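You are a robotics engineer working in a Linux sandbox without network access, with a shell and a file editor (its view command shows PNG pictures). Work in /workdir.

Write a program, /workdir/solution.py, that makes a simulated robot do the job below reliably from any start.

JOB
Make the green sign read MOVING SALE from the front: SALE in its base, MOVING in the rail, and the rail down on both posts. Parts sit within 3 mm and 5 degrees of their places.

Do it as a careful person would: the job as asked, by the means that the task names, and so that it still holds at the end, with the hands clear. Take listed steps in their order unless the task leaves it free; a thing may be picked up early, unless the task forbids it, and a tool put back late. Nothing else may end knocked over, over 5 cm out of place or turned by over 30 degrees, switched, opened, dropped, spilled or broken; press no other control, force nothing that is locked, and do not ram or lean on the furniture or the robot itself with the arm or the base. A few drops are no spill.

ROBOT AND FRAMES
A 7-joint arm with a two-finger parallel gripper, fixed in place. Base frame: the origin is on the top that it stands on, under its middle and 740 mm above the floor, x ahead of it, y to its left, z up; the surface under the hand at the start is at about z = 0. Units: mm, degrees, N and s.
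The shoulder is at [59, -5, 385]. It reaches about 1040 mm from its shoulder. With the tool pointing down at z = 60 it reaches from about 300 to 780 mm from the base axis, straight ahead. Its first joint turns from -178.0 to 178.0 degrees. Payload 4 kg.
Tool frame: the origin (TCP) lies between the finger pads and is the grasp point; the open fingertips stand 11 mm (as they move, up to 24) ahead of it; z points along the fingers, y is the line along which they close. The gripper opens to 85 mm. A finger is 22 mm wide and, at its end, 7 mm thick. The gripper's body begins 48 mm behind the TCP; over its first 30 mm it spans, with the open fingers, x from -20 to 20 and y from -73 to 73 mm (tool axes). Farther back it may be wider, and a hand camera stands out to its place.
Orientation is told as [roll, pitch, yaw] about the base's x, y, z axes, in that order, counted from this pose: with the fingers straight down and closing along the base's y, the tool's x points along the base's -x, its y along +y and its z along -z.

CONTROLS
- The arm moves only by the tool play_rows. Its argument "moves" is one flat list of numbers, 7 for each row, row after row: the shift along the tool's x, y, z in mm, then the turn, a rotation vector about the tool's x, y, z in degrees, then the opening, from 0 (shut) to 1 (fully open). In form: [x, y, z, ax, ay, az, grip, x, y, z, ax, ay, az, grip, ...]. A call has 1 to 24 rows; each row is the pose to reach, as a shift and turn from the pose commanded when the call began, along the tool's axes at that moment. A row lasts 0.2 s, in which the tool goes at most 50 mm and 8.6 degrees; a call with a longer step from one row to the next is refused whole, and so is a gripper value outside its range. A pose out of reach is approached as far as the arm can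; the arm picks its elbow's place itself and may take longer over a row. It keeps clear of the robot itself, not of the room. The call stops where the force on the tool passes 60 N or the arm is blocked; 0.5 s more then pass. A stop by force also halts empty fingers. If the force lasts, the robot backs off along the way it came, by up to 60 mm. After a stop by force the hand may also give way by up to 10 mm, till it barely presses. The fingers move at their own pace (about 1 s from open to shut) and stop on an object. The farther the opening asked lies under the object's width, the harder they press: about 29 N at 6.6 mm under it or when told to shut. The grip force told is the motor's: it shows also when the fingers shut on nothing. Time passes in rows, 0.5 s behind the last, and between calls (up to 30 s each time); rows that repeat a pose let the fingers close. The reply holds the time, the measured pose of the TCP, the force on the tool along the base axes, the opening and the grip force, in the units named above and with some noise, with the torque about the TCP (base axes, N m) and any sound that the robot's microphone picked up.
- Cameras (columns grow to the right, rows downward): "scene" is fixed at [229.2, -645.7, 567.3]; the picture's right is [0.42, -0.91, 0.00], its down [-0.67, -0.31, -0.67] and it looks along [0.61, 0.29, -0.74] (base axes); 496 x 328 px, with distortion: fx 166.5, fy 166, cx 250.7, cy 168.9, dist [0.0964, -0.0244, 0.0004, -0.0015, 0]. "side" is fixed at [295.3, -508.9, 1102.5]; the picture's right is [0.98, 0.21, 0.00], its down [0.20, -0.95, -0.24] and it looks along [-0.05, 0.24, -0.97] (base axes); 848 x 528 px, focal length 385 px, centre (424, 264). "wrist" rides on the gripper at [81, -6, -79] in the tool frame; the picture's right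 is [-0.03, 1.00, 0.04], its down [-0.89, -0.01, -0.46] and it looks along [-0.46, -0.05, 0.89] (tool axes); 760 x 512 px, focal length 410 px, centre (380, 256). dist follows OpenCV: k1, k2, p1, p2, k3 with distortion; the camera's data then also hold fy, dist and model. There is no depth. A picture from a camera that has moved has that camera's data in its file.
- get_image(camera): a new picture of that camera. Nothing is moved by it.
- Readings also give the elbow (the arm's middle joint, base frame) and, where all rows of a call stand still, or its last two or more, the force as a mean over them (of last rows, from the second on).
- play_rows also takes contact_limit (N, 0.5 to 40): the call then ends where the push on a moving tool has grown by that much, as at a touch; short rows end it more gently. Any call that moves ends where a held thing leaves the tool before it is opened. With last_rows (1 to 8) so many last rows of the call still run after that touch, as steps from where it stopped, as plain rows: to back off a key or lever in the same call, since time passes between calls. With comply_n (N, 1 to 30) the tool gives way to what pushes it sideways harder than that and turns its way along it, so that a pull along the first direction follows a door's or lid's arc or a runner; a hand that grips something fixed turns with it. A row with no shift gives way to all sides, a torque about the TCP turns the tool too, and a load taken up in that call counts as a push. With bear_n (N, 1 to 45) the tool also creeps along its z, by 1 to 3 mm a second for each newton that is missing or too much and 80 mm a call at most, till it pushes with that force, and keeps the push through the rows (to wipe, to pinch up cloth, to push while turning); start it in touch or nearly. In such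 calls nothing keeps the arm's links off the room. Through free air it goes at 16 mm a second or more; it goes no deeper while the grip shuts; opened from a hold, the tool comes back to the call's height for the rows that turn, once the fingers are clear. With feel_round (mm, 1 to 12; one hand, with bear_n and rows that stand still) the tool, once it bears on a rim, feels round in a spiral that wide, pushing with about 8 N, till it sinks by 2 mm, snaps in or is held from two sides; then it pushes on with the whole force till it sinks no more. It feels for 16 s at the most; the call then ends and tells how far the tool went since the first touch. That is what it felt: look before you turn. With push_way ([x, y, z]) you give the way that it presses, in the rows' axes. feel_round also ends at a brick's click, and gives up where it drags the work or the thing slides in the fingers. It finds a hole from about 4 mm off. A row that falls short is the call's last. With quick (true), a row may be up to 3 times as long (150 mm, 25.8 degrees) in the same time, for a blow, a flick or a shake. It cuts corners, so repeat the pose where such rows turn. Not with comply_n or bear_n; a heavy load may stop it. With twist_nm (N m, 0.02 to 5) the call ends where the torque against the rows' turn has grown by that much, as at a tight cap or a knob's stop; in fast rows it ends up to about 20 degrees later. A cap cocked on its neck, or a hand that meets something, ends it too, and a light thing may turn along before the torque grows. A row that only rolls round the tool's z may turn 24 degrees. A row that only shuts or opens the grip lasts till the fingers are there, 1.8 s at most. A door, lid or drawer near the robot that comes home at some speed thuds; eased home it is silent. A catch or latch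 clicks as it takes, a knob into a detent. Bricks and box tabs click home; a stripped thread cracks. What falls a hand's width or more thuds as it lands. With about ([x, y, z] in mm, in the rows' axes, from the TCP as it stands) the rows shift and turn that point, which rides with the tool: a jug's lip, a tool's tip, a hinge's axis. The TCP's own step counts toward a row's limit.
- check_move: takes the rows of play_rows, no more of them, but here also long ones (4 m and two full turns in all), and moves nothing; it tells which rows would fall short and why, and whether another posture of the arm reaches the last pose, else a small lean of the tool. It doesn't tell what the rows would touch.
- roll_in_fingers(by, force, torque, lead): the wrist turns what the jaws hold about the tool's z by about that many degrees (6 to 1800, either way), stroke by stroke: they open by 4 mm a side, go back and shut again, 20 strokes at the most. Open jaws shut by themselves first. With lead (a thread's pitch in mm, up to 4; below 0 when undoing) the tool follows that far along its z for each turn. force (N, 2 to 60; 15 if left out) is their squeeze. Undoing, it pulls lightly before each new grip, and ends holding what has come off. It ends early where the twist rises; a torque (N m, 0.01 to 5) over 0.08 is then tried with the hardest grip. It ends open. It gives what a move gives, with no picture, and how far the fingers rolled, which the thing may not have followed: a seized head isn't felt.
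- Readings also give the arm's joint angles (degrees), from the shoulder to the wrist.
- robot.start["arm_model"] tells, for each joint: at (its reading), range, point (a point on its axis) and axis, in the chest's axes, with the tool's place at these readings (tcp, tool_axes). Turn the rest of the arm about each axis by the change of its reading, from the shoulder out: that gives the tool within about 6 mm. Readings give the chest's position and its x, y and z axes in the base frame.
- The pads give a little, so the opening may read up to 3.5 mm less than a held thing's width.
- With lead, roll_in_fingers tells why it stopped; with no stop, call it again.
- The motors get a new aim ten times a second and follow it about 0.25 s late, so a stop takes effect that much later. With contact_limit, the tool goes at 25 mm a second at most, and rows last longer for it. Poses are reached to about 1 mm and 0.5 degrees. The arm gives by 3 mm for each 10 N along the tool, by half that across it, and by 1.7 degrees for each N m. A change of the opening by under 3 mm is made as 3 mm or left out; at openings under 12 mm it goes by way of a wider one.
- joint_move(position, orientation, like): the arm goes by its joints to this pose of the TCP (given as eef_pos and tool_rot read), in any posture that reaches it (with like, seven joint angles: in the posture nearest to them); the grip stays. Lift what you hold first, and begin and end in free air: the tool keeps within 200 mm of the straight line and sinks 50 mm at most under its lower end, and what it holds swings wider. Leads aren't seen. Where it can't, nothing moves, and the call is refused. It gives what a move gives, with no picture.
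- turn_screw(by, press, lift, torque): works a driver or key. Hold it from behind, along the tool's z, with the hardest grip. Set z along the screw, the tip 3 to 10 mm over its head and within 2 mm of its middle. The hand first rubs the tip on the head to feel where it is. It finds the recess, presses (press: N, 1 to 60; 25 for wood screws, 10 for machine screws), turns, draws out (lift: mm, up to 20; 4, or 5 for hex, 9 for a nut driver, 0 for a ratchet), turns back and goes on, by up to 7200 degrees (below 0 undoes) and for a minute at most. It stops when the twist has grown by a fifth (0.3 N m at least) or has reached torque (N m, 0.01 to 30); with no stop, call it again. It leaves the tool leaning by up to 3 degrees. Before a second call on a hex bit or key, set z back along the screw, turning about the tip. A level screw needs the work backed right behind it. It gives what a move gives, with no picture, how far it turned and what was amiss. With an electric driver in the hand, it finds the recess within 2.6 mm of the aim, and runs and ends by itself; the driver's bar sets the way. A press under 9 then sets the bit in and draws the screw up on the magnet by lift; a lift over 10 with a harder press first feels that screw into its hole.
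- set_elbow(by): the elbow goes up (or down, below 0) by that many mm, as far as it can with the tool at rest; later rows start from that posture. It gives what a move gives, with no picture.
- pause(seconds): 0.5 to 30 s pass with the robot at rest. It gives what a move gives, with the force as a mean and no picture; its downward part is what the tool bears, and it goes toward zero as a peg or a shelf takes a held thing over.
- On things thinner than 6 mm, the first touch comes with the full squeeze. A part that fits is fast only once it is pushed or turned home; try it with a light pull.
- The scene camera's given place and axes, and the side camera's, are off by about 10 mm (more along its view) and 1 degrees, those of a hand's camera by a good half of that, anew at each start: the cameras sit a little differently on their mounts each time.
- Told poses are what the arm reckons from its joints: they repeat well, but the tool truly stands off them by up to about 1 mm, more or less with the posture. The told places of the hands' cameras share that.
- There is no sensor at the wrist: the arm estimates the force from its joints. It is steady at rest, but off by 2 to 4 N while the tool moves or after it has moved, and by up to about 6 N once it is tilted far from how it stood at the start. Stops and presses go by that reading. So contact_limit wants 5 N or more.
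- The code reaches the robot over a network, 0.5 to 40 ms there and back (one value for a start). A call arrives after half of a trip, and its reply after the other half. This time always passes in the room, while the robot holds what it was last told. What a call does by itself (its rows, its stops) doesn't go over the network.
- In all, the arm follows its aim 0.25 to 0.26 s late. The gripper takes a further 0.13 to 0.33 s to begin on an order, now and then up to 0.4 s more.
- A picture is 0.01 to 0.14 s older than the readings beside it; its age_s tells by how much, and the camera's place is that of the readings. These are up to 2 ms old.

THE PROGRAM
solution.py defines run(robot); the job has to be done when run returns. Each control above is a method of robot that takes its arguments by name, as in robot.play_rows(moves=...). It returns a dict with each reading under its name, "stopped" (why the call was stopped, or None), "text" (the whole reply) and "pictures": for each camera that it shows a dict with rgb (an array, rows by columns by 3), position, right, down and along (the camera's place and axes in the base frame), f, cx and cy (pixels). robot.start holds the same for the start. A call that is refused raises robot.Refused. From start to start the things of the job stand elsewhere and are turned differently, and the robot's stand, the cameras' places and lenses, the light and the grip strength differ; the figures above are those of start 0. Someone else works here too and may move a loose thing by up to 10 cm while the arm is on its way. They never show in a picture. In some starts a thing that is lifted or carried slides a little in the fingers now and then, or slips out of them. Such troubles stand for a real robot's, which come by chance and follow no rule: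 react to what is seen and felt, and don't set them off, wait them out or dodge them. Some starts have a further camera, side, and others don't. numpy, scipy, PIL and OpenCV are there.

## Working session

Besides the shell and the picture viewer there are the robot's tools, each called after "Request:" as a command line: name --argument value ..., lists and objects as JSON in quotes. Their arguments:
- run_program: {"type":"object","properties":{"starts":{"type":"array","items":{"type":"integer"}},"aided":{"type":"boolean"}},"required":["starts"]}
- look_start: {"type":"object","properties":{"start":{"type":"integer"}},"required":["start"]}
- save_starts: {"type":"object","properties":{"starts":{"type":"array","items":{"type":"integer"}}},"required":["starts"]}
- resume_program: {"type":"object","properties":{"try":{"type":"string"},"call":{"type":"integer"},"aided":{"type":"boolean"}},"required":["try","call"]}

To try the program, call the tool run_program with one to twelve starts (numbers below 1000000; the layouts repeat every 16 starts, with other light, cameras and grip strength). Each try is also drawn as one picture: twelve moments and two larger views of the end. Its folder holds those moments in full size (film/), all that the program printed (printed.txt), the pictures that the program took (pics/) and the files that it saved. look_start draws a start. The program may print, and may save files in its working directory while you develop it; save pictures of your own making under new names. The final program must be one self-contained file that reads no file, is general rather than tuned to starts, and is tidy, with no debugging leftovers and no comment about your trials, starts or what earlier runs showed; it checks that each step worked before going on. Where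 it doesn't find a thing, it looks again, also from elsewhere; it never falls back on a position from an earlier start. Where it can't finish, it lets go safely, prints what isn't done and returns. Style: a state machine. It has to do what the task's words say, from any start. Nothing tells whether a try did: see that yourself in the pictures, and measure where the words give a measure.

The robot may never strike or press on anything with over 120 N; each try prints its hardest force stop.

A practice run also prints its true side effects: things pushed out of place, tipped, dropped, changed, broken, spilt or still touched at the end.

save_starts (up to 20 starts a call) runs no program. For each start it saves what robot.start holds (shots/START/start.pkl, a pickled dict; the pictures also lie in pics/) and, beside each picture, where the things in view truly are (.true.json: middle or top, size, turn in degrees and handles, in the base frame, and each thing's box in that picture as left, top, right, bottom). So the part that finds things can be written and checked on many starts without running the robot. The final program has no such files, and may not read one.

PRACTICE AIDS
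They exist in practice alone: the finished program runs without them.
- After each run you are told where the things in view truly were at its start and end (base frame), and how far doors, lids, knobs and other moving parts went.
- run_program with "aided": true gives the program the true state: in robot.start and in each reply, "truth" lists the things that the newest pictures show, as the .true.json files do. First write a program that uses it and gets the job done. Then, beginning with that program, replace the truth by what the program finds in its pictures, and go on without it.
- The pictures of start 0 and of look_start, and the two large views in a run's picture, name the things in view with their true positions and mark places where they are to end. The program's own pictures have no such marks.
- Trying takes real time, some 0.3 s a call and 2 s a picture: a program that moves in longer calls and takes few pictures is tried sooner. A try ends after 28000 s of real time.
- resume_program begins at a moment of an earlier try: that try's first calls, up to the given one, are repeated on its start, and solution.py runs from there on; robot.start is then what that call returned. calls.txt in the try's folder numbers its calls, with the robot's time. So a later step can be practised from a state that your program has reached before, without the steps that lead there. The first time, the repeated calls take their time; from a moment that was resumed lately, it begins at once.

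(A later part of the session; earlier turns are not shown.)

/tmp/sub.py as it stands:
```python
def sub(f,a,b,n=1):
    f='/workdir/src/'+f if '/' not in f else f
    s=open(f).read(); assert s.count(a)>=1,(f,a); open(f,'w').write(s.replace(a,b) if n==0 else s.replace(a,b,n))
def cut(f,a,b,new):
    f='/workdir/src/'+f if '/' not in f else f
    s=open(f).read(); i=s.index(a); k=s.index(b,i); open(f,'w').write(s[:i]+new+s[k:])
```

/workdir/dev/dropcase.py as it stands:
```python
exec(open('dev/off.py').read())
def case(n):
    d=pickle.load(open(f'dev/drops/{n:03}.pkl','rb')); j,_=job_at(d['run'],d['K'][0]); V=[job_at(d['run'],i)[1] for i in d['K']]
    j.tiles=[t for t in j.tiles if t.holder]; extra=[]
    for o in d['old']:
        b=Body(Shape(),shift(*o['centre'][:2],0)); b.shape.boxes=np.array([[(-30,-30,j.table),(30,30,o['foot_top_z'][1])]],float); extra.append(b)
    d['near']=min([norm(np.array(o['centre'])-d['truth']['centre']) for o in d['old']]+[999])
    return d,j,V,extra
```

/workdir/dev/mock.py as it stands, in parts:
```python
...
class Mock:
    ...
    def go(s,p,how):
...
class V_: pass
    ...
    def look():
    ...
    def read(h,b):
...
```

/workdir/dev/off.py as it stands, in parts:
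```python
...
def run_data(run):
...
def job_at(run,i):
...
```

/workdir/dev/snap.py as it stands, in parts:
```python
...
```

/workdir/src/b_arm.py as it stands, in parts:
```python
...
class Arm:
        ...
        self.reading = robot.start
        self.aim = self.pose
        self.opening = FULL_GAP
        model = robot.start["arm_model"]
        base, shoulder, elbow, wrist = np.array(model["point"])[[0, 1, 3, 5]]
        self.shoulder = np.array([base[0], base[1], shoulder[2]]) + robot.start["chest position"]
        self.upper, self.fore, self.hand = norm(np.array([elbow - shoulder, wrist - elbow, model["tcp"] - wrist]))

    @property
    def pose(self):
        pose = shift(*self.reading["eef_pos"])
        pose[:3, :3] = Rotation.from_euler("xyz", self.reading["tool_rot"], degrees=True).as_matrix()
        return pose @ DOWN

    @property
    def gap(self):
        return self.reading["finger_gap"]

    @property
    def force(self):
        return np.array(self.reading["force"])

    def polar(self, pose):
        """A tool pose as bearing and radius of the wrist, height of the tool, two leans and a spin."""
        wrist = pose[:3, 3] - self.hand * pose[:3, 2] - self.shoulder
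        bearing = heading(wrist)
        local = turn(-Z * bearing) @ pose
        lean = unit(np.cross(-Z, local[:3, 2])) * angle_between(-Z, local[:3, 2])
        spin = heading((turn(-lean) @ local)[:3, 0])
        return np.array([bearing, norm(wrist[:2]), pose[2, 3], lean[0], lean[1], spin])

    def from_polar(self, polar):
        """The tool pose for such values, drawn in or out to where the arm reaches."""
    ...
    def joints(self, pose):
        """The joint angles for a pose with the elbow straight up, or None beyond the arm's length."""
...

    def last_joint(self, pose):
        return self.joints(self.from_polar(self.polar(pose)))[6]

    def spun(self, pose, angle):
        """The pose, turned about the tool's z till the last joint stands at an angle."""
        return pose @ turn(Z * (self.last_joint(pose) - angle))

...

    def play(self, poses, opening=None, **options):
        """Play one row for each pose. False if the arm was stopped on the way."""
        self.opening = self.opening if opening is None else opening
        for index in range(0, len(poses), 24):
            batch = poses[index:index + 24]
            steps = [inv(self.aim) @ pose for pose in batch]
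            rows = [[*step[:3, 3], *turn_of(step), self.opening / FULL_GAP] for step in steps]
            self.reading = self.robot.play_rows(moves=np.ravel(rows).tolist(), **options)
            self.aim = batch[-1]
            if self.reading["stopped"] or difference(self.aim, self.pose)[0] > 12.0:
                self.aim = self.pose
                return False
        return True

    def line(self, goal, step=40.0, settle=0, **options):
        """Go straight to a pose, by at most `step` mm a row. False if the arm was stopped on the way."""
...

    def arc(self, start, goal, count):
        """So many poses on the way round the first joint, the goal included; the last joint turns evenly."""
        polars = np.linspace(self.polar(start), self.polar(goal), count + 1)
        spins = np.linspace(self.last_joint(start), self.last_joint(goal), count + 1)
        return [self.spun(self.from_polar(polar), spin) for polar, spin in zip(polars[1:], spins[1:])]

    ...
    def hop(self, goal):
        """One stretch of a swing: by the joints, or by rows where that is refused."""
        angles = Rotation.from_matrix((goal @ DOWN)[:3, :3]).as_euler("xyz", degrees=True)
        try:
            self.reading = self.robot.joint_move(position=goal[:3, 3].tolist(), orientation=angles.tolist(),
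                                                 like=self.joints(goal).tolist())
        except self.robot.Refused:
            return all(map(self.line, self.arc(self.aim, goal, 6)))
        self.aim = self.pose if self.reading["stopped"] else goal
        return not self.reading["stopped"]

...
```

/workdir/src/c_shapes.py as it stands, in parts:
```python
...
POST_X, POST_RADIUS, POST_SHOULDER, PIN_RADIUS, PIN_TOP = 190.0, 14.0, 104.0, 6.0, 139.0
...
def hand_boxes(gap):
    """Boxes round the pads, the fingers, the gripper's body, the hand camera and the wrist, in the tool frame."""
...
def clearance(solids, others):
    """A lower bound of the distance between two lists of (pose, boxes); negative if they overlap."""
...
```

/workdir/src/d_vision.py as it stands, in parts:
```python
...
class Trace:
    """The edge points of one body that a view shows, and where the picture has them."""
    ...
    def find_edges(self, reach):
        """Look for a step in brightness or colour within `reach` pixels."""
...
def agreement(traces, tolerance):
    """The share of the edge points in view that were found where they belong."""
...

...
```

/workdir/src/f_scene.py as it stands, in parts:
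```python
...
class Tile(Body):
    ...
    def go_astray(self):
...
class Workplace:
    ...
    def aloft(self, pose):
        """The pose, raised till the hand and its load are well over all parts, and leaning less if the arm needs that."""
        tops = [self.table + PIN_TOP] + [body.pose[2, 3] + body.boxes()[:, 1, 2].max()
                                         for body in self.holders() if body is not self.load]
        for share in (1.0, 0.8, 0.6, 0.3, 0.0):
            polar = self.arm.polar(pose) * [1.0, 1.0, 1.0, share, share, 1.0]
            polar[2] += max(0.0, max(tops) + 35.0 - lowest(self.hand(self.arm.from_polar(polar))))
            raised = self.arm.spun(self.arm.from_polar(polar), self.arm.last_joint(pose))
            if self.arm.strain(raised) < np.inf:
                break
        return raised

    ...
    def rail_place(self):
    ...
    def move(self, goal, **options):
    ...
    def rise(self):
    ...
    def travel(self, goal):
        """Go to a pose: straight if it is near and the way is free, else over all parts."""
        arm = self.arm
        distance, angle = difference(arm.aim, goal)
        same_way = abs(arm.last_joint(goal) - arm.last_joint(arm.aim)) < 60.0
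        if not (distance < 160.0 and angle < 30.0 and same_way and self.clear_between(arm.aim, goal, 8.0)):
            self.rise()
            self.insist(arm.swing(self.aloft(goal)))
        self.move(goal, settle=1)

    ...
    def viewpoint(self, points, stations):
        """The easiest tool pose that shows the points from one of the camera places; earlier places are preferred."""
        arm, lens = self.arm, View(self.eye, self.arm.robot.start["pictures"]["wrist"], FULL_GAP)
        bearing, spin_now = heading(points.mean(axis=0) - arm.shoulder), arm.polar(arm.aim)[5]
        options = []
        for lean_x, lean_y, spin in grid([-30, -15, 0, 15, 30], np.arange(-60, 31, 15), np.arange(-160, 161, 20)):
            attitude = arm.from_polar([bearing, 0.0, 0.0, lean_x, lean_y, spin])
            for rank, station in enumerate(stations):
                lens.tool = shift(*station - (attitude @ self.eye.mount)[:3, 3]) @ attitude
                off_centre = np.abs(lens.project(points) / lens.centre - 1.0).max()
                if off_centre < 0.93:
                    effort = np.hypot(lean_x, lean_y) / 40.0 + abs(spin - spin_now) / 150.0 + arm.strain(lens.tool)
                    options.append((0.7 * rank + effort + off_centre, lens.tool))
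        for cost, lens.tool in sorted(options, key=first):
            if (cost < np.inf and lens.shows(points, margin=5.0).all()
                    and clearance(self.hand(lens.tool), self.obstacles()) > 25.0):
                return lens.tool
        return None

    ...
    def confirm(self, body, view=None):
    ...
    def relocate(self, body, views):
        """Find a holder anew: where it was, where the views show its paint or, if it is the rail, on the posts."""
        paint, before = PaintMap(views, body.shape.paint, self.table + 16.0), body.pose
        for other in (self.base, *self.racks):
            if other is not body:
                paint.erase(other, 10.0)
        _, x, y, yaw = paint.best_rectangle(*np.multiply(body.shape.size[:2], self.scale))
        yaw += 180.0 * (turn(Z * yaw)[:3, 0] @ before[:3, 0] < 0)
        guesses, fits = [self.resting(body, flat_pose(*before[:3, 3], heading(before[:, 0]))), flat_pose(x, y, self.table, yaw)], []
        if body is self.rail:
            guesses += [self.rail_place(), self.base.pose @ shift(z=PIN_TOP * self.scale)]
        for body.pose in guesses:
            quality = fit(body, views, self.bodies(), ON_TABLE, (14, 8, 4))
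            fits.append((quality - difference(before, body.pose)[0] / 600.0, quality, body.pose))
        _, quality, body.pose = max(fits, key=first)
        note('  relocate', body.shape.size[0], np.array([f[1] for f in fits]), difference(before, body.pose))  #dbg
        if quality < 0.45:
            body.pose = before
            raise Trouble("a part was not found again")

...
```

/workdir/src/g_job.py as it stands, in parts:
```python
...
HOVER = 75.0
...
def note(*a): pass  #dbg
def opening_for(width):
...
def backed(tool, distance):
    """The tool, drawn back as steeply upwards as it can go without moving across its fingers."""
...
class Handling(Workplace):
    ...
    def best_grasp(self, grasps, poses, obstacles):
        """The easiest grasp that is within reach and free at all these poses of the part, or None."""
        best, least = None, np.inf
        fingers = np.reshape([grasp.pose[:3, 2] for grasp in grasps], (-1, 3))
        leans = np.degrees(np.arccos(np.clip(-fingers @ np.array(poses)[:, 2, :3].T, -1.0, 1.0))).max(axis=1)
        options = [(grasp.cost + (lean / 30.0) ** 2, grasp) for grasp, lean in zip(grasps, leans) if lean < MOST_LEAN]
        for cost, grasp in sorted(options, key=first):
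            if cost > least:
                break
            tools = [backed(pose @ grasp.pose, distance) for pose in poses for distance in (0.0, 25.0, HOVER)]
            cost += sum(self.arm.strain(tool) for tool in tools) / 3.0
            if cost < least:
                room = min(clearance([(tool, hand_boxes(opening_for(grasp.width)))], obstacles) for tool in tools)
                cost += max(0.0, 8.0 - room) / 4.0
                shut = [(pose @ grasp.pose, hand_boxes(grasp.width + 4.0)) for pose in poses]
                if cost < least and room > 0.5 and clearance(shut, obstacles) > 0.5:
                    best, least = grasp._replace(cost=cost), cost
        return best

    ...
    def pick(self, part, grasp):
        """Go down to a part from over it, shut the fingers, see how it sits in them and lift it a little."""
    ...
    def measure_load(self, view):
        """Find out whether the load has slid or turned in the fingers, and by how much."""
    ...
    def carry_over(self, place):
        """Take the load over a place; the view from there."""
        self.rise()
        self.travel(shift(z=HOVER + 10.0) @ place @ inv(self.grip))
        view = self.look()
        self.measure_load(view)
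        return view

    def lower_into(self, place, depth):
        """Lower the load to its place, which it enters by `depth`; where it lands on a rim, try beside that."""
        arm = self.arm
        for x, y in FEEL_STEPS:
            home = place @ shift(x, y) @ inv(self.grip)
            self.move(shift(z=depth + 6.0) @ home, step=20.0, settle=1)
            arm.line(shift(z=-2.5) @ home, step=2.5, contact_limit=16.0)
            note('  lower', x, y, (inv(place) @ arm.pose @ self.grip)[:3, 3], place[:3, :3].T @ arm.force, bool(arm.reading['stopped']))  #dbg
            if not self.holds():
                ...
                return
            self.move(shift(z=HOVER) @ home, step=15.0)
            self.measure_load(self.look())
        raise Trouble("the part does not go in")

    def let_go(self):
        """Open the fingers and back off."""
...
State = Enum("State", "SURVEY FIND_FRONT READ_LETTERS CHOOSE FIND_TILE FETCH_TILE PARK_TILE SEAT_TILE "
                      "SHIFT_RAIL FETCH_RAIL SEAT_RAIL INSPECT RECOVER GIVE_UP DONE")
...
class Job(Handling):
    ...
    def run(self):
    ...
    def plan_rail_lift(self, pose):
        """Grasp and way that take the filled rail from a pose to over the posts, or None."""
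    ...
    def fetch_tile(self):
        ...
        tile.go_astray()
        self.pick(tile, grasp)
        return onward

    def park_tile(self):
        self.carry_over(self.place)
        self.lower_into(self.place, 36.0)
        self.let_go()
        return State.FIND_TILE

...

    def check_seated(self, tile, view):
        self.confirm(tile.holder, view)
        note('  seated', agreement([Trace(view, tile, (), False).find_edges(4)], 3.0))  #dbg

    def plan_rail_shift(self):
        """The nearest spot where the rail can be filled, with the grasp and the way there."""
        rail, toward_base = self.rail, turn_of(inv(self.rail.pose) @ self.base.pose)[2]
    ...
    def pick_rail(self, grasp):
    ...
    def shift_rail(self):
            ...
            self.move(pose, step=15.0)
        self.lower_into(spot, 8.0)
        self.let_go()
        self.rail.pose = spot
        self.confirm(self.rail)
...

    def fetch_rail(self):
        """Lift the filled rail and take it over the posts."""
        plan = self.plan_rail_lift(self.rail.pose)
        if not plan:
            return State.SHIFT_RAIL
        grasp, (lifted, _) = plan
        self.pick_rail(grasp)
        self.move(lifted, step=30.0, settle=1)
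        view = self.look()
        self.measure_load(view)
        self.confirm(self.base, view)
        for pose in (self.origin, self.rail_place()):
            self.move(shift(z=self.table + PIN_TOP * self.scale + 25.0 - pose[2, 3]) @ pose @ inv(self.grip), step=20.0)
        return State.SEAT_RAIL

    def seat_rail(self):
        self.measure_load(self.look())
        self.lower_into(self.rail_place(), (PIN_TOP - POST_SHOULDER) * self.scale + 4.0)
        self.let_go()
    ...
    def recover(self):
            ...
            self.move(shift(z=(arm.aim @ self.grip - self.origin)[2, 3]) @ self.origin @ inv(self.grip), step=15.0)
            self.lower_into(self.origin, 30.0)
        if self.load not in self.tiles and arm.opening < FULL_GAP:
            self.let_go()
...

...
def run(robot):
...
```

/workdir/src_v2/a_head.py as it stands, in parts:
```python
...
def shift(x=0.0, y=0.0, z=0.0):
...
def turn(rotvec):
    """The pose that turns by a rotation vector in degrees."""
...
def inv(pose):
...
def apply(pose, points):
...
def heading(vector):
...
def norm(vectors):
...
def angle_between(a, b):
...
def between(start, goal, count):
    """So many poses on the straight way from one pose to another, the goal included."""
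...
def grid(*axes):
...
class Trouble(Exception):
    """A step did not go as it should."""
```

View /workdir/m.png

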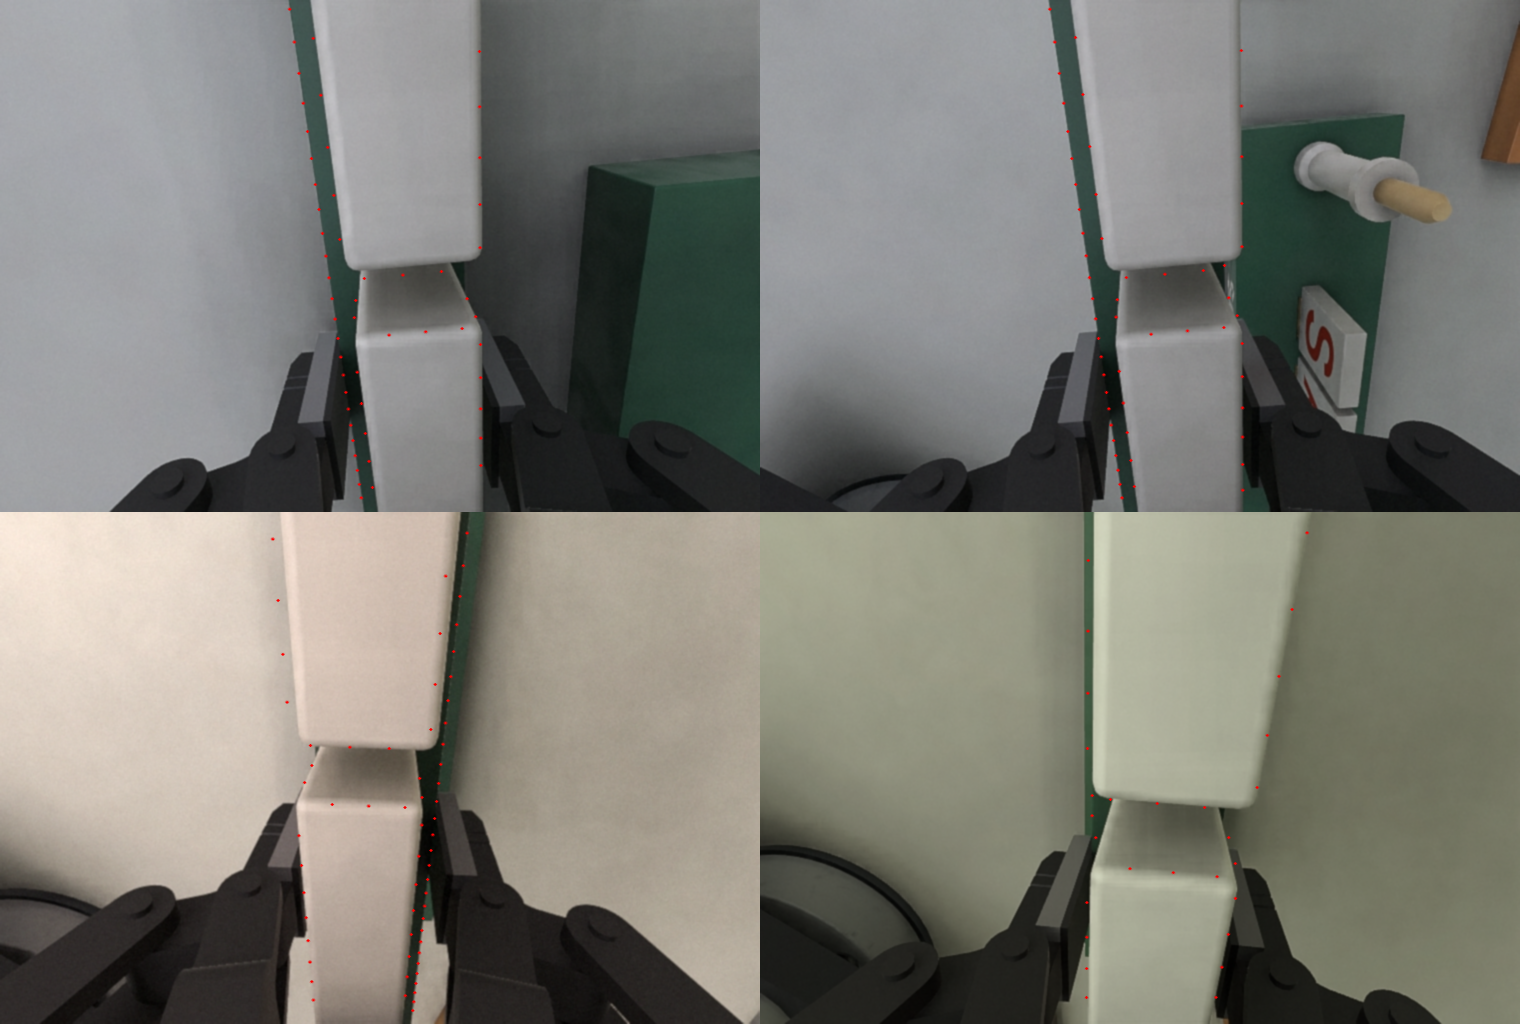

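```bash
cd /workdir && python3 - <<'E'
exec(open('/tmp/sub.py').read())
cut('b_arm.py','    def last_joint','    def spun','''    def last_joint(self, pose, near=0.0):
        """The last joint's angle for a pose, counted within half a turn of another angle."""
        return near + (self.joints(self.from_polar(self.polar(pose)))[6] - near + 180.0) % 360.0 - 180.0

''')
sub('b_arm.py','''    def polar(self, pose):''','''    @property
    def spin(self):
        return self.last_joint(self.aim, self.reading["joint angles"][6])

    def polar(self, pose):''')
cut('b_arm.py','    def arc(self','    def hop','''    def arc(self, goal, count):
        """So many poses on the way round the first joint, the goal included; the last joint turns evenly."""
        polars = np.linspace(self.polar(self.aim), self.polar(goal), count + 1)
        spins = np.linspace(self.spin, self.last_joint(goal), count + 1)
        return [self.spun(self.from_polar(polar), spin) for polar, spin in zip(polars[1:], spins[1:])]

    def swing(self, goal):
        """Go round the first joint to a pose, with the elbow up. False if the arm was stopped on the way."""
        bearing, spin = self.polar(goal)[0] - self.polar(self.aim)[0], self.last_joint(goal) - self.spin
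        return all(map(self.hop, self.arc(goal, int(max(abs(bearing) / 60.0, abs(spin) / 120.0)) + 1)))

''')
sub('b_arm.py','self.arc(self.aim, goal, 6)','self.arc(goal, 6)')
sub('f_scene.py','abs(arm.last_joint(goal) - arm.last_joint(arm.aim)) < 60.0','abs(arm.last_joint(goal) - arm.spin) < 60.0')
sub('f_scene.py','''            raised = self.arm.spun(self.arm.from_polar(polar), self.arm.last_joint(pose))
''','''            spin = self.arm.last_joint(self.arm.from_polar(polar), self.arm.last_joint(pose))
            raised = self.arm.spun(self.arm.from_polar(polar), np.clip(spin, -168.0, 168.0))
''')
sub('f_scene.py','heading(points.mean(axis=0) - arm.shoulder), arm.polar(arm.aim)[5]','heading(points.mean(axis=0) - arm.shoulder), arm.spin')
sub('b_arm.py','''    def play(self''','''    def strain_along(self, poses):
        """The mean strain of a short way; infinite if the last joint would have to pass its end."""
        strain = np.mean([self.strain(pose) for pose in poses])
        return strain if strain < np.inf and np.ptp([self.joints(pose)[6] for pose in poses]) < 120.0 else np.inf

    def play(self''')
cut('g_job.py','            tools = [backed','                cost += max(0.0, 8.0','''            ways = [[backed(pose @ grasp.pose, distance) for distance in (0.0, 25.0, HOVER)] for pose in poses]
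            cost += sum(map(self.arm.strain_along, ways))
            if cost < least:
                hand = hand_boxes(opening_for(grasp.width))
                room = min(clearance([(tool, hand) for tool in way], obstacles) for way in ways)
''')
sub('g_job.py','''        self.rise()
        self.travel(shift(z=HOVER + 10.0) @ place @ inv(self.grip))''','''        self.travel(shift(z=HOVER) @ place @ inv(self.grip))''')
sub('g_job.py','''        self.pick(tile, grasp)
        return onward''','''        self.pick(tile, grasp)
        self.move(backed(self.origin @ grasp.pose, HOVER), step=25.0)
        return onward''')
sub('g_job.py','''            self.move(shift(z=HOVER) @ home, step=15.0)
            self.measure_load(self.look())
        raise Trouble("the part does not go in")
''','''            if self.load is not self.rail:
                self.move(shift(z=HOVER) @ home, step=15.0)
                self.measure_load(self.look())
        raise Trouble("the part does not go in")

    def set_down(self, place):
        """Lower the load over a place till the table bears it, and let go."""
        home = place @ inv(self.grip)
        self.move(shift(z=min(30.0, (self.arm.aim - home)[2, 3])) @ home, step=20.0, settle=1)
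        self.arm.line(shift(z=-10.0) @ home, step=2.5, contact_limit=9.0)
        note('  set down', (self.arm.pose - home)[:3, 3], self.arm.force, bool(self.arm.reading['stopped']))  #dbg
        self.let_go()
''')
sub('g_job.py','''        self.lower_into(self.place, 36.0)
        self.let_go()
''','''        self.set_down(self.place)
''')
sub('g_job.py','''        self.lower_into(spot, 8.0)
        self.let_go()
''','''        self.set_down(spot)
''')
sub('g_job.py','            self.lower_into(self.origin, 30.0)\n','            self.set_down(self.origin)\n')
cut('g_job.py','    def fetch_rail','        self.let_go()\n        self.rail.pose = self.rail_place()','''    def fetch_rail(self):
        """Lift the filled rail and take it over the posts, with a last look at the base before the rail hides it."""
        plan = self.plan_rail_lift(self.rail.pose)
        if not plan:
            return State.SHIFT_RAIL
        grasp, (lifted, over) = plan
        beside = min(between(lifted, over, 20), key=lambda tool: abs(abs((inv(over) @ tool)[1, 3]) - 80.0))
        self.pick_rail(grasp)
        self.move(lifted, step=30.0)
        if abs((inv(over) @ beside)[1, 3]) > 50.0:
            self.move(beside, step=20.0, settle=1)
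            self.confirm(self.base)
        self.move(over, step=20.0)
        return State.SEAT_RAIL

    def seat_rail(self):
        self.lower_into(self.rail_place(), (PIN_TOP - POST_SHOULDER) * self.scale + 12.0)
''')
sub('f_scene.py','''            guesses += [self.rail_place(), self.base.pose @ shift(z=PIN_TOP * self.scale)]
''','''            pin = (PIN_TOP - POST_SHOULDER) * self.scale
            guesses += [self.rail_place() @ shift(z=(left + right) / 2.0) @ turn(Y * heading([2.0 * POST_X * self.scale, left - right]))
                        for left, right in grid([0.0, pin], [0.0, pin])]
''')
sub('g_job.py','''        self.confirm(tile.holder, view)
        note('  seated', agreement([Trace(view, tile, (), False).find_edges(4)], 3.0))  #dbg
''','''        self.confirm(tile.holder, view)
        note('  seated', agreement([Trace(view, tile, (), False).find_edges(4)], 3.0))  #dbg
        if agreement([Trace(view, tile, (), False).find_edges(4)], 3.0) < 0.5:
            tile.go_astray()
''')
sub('g_job.py','''    def check_seated(self, tile, view):
''','''    def check_seated(self, tile, view):
        """A tile whose edges are not seen in its seat has to be looked for."""
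''')
E
cat > /tmp/t20.py <<'E'
exec(open('dev/off.py').read())
cv2.setNumThreads(1)
def one(run):
    L,S=run_data(run); n=0
    for i,s in S.items():
        if isinstance(s['load'],int) and s['caller'][-1]=='carry_over':
            j,v=job_at(run,i); g0=j.grip; n+=1
            if not v.truth: continue
            j.measure_load(v); g=j.grip
            c0=apply(v.tool@g0,[0,0,25*j.scale]); c=apply(v.tool@g,[0,0,25*j.scale])
            T=min([t for t in v.truth if t['name']=='letter tile'],key=lambda t:norm(t['centre']-c0))
            M=(v.tool@g0)[:3,:3].T; e0=M@(T['centre']-c0); e=M@(T['centre']-c); tilt=angle_between((v.tool@g)[:3,2],Z)
            if norm(e)>2.5 or abs(tilt-T['tilt'])>2.5: print(run[-11:],i,'w%.0f'%j.grasp.width,'true slide',e0,'err',e,'tilt',T['tilt'],'%.1f'%tilt,flush=True)
    return n
from multiprocessing import Pool
with Pool(2) as p: print(sum(p.map(one,sys.argv[1:])))
E
python3 /tmp/t20.py runs/017* runs/016_start3[04]; timeout 280 python3 dev/mock.py $(cat dev/layouts.txt) 2>&1 | grep -v 'The sign' | cut -c1-400 | head -30
```

```text
017_start10 262 w11 true slide [  6.04  -0.26 -11.23] err [ 8.23 -0.24  7.12] tilt 3 7.7
124
multiprocessing.pool.RemoteTraceback: 
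"""
Traceback (most recent call last):
  File "/workdir/dev/mock.py", line 59, in layout
    print(run[-11:],*dry(j),flush=True)
                     ~~~^^^
  File "/workdir/dev/mock.py", line 52, in dry
    try: j.run()
         ~~~~~^^
  File "/workdir/src/g_job.py", line 231, in run
    state = getattr(self, state.name.lower())()
  File "/workdir/src/g_job.py", line 377, in seat_tile
    self.confirm(holder, self.carry_over(holder.seat(slot)))
                         ~~~~~~~~~~~~~~~^^^^^^^^^^^^^^^^^^^
  File "/workdir/src/g_job.py", line 153, in carry_over
    self.travel(shift(z=HOVER) @ place @ inv(self.grip))
    ~~~~~~~~~~~^^^^^^^^^^^^^^^^^^^^^^^^^^^^^^^^^^^^^^^^^
  File "/workdir/src/f_scene.py", line 112, in travel
    same_way = abs(arm.last_joint(goal) - arm.spin) < 60.0
                                          ^^^^^^^^
  File "/workdir/src/b_arm.py", line 36, in spin
    return self.last_joint(self.aim, self.reading["joint angles"][6])
                                     ~~~~~~~~~~~~^^^^^^^^^^^^^^^^
KeyError: 'joint angles'
"""
```

```bash
cd /workdir && cat build.sh && cat dev/mock.py && wc -l src/*.py && cat /tmp/sub.py
```

```text
#!/bin/bash
cd /workdir
if [ "$1" = final ]; then cat src/*.py | grep -v '#dbg' | python3 -c "import sys,re; sys.stdout.write(re.sub(r'\n{4,}','\n\n\n',sys.stdin.read()))" > solution.py; else cat src/*.py $1 dev/snap.py dev/rec.py > solution.py; fi
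python3 -m py_compile solution.py; rm -rf __pycache__; wc -l solution.py
"""kinematic dry run of the state machine from a logged scene"""
exec(open('dev/dropcase.py').read())
cv2.setNumThreads(1)
class Mock:
    class Refused(Exception): pass
    def __init__(s,j): s.j=j; s.start=j.arm.robot.start; s.pose=j.arm.pose; s.gap=85; s.issues=[]; s.state=''
    def reply(s):
        return dict(eef_pos=s.pose[:3,3],tool_rot=Rotation.from_matrix((s.pose@DOWN)[:3,:3]).as_euler('xyz',degrees=True),finger_gap=s.gap,force=[0,0,0],stopped=None,time_s=0)
    def fk(s,q):
        a=s.j.arm; p=shift(*a.shoulder)@turn(Z*q[0])@turn(Y*q[1])@shift(z=a.upper)@turn(Y*q[3])@shift(z=a.fore)
        return p@turn(-Z*q[4])@turn(Y*q[5])@turn(-Z*q[6])@shift(z=a.hand)@HALF_TURN
    def go(s,p,how):
        j=s.j; q=j.arm.joints(p); q0=j.arm.joints(s.pose)
        if q is None or q[3]>144.5 or q[5]>116.5 or abs(q[6])>175 or (q0 is not None and np.abs(q-q0).max()>60): s.issues.append((s.state,how,'joint',None if q is None else q.round().tolist()))
        c=clearance([(p,hand_boxes(s.gap+3))],j.obstacles(j.load or (j.rail if 'RAIL' in s.state else None)))
        if c<0.3: s.issues.append((s.state,how,'hand',round(c)))
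        if j.load and how=='jm':
            c=clearance(j.hand(p),j.obstacles())
            if c<10: s.issues.append((s.state,how,'load',round(c)))
        s.pose=p
    def play_rows(s,moves,**o):
        p0=s.pose
        for r in np.reshape(moves,(-1,7)):
            s.gap=r[6]*85 or s.j.grasp.width; s.go(p0@shift(*r[:3])@turn(r[3:6]),'rows')
        return s.reply()
    def joint_move(s,position,orientation,like):
        for q in np.linspace(s.j.arm.joints(s.pose),like,12): s.go(s.fk(q),'jm')
        assert norm(s.pose[:3,3]-position)<1
        return s.reply()
def fit(*a,**k): return 1
class V_: pass
def dry(j,only=None):
    m=j.arm.robot=Mock(j); log=[]
    def look():
        v=V_(); v.tool=m.pose
        if j.load: j.load.pose=m.pose@j.grip
        return v
    def locate(t): log.append('v%d'%len(j.look_round((t.pose@tile_middle(j.scale))[:3,3],50))); t.astray=False
    def read(h,b):
        try: Job.read_faces(j,h,b); log.append('NOVIEW')
        except AttributeError: pass
        return {t:np.array([l==t.letter for l in LETTERS]) for t in h.tiles}
    j.look=look; j.survey=lambda:State.CHOOSE; j.confirm=j.measure_load=j.relocate=j.check_seated=lambda *a:None; j.locate=locate; j.read_faces=read
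    def nt(*a):
        if a[0] in State.__members__:
            m.state=a[0]
            if only and only not in j.open_tiles(): raise StopIteration
        elif a[0]=='TILE': log.append('%s%.0f'%(a[1],a[3]))
        elif a[0] in('PARK','SHIFT'): log.append(a[0])
        elif a[0]=='TROUBLE': log.append(str(a[1])); raise StopIteration
    globals()['note']=nt
    try: j.run()
    except StopIteration: pass
    I={}
    for i in m.issues: I.setdefault(i[:3],i[3])
    return ' '.join(log),I
def layout(run):
    L,S=run_data(run); j,v=job_at(run,[i for i,s in S.items() if s['tiles'] and s['tiles'][0][0]][0]); j.tiles.sort(key=lambda t:LETTERS.index(t.letter))
    print(run[-11:],*dry(j),flush=True)
def drop(a):
    n,pose,err=a; d,j,V,extra=case(n)
    t=Tile(j.scale); t.letter=next(l for l in LETTERS if l not in [x.letter for x in j.tiles]); t.astray=True; j.tiles.insert(0,t); j.record(t,pose,V)
    print(n,*dry(j,t),flush=True)
if __name__=='__main__':
    from multiprocessing import Pool
    with Pool(2) as p:
        if sys.argv[1]=='drops': p.map(drop,[a for a in pickle.load(open('dev/dropposes.pkl','rb')) if len(sys.argv)==2 or str(a[0]) in sys.argv],chunksize=4)
        else: p.map(layout,sys.argv[1:])
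   95 src/a_head.py
  140 src/b_arm.py
  187 src/c_shapes.py
  311 src/d_vision.py
   69 src/e_letters.py
   81 src/e_search.py
  293 src/f_scene.py
  497 src/g_job.py
 1673 total
def sub(f,a,b,n=1):
    f='/workdir/src/'+f if '/' not in f else f
    s=open(f).read(); assert s.count(a)>=1,(f,a); open(f,'w').write(s.replace(a,b) if n==0 else s.replace(a,b,n))
def cut(f,a,b,new):
    f='/workdir/src/'+f if '/' not in f else f
    s=open(f).read(); i=s.index(a); k=s.index(b,i); open(f,'w').write(s[:i]+new+s[k:])
```

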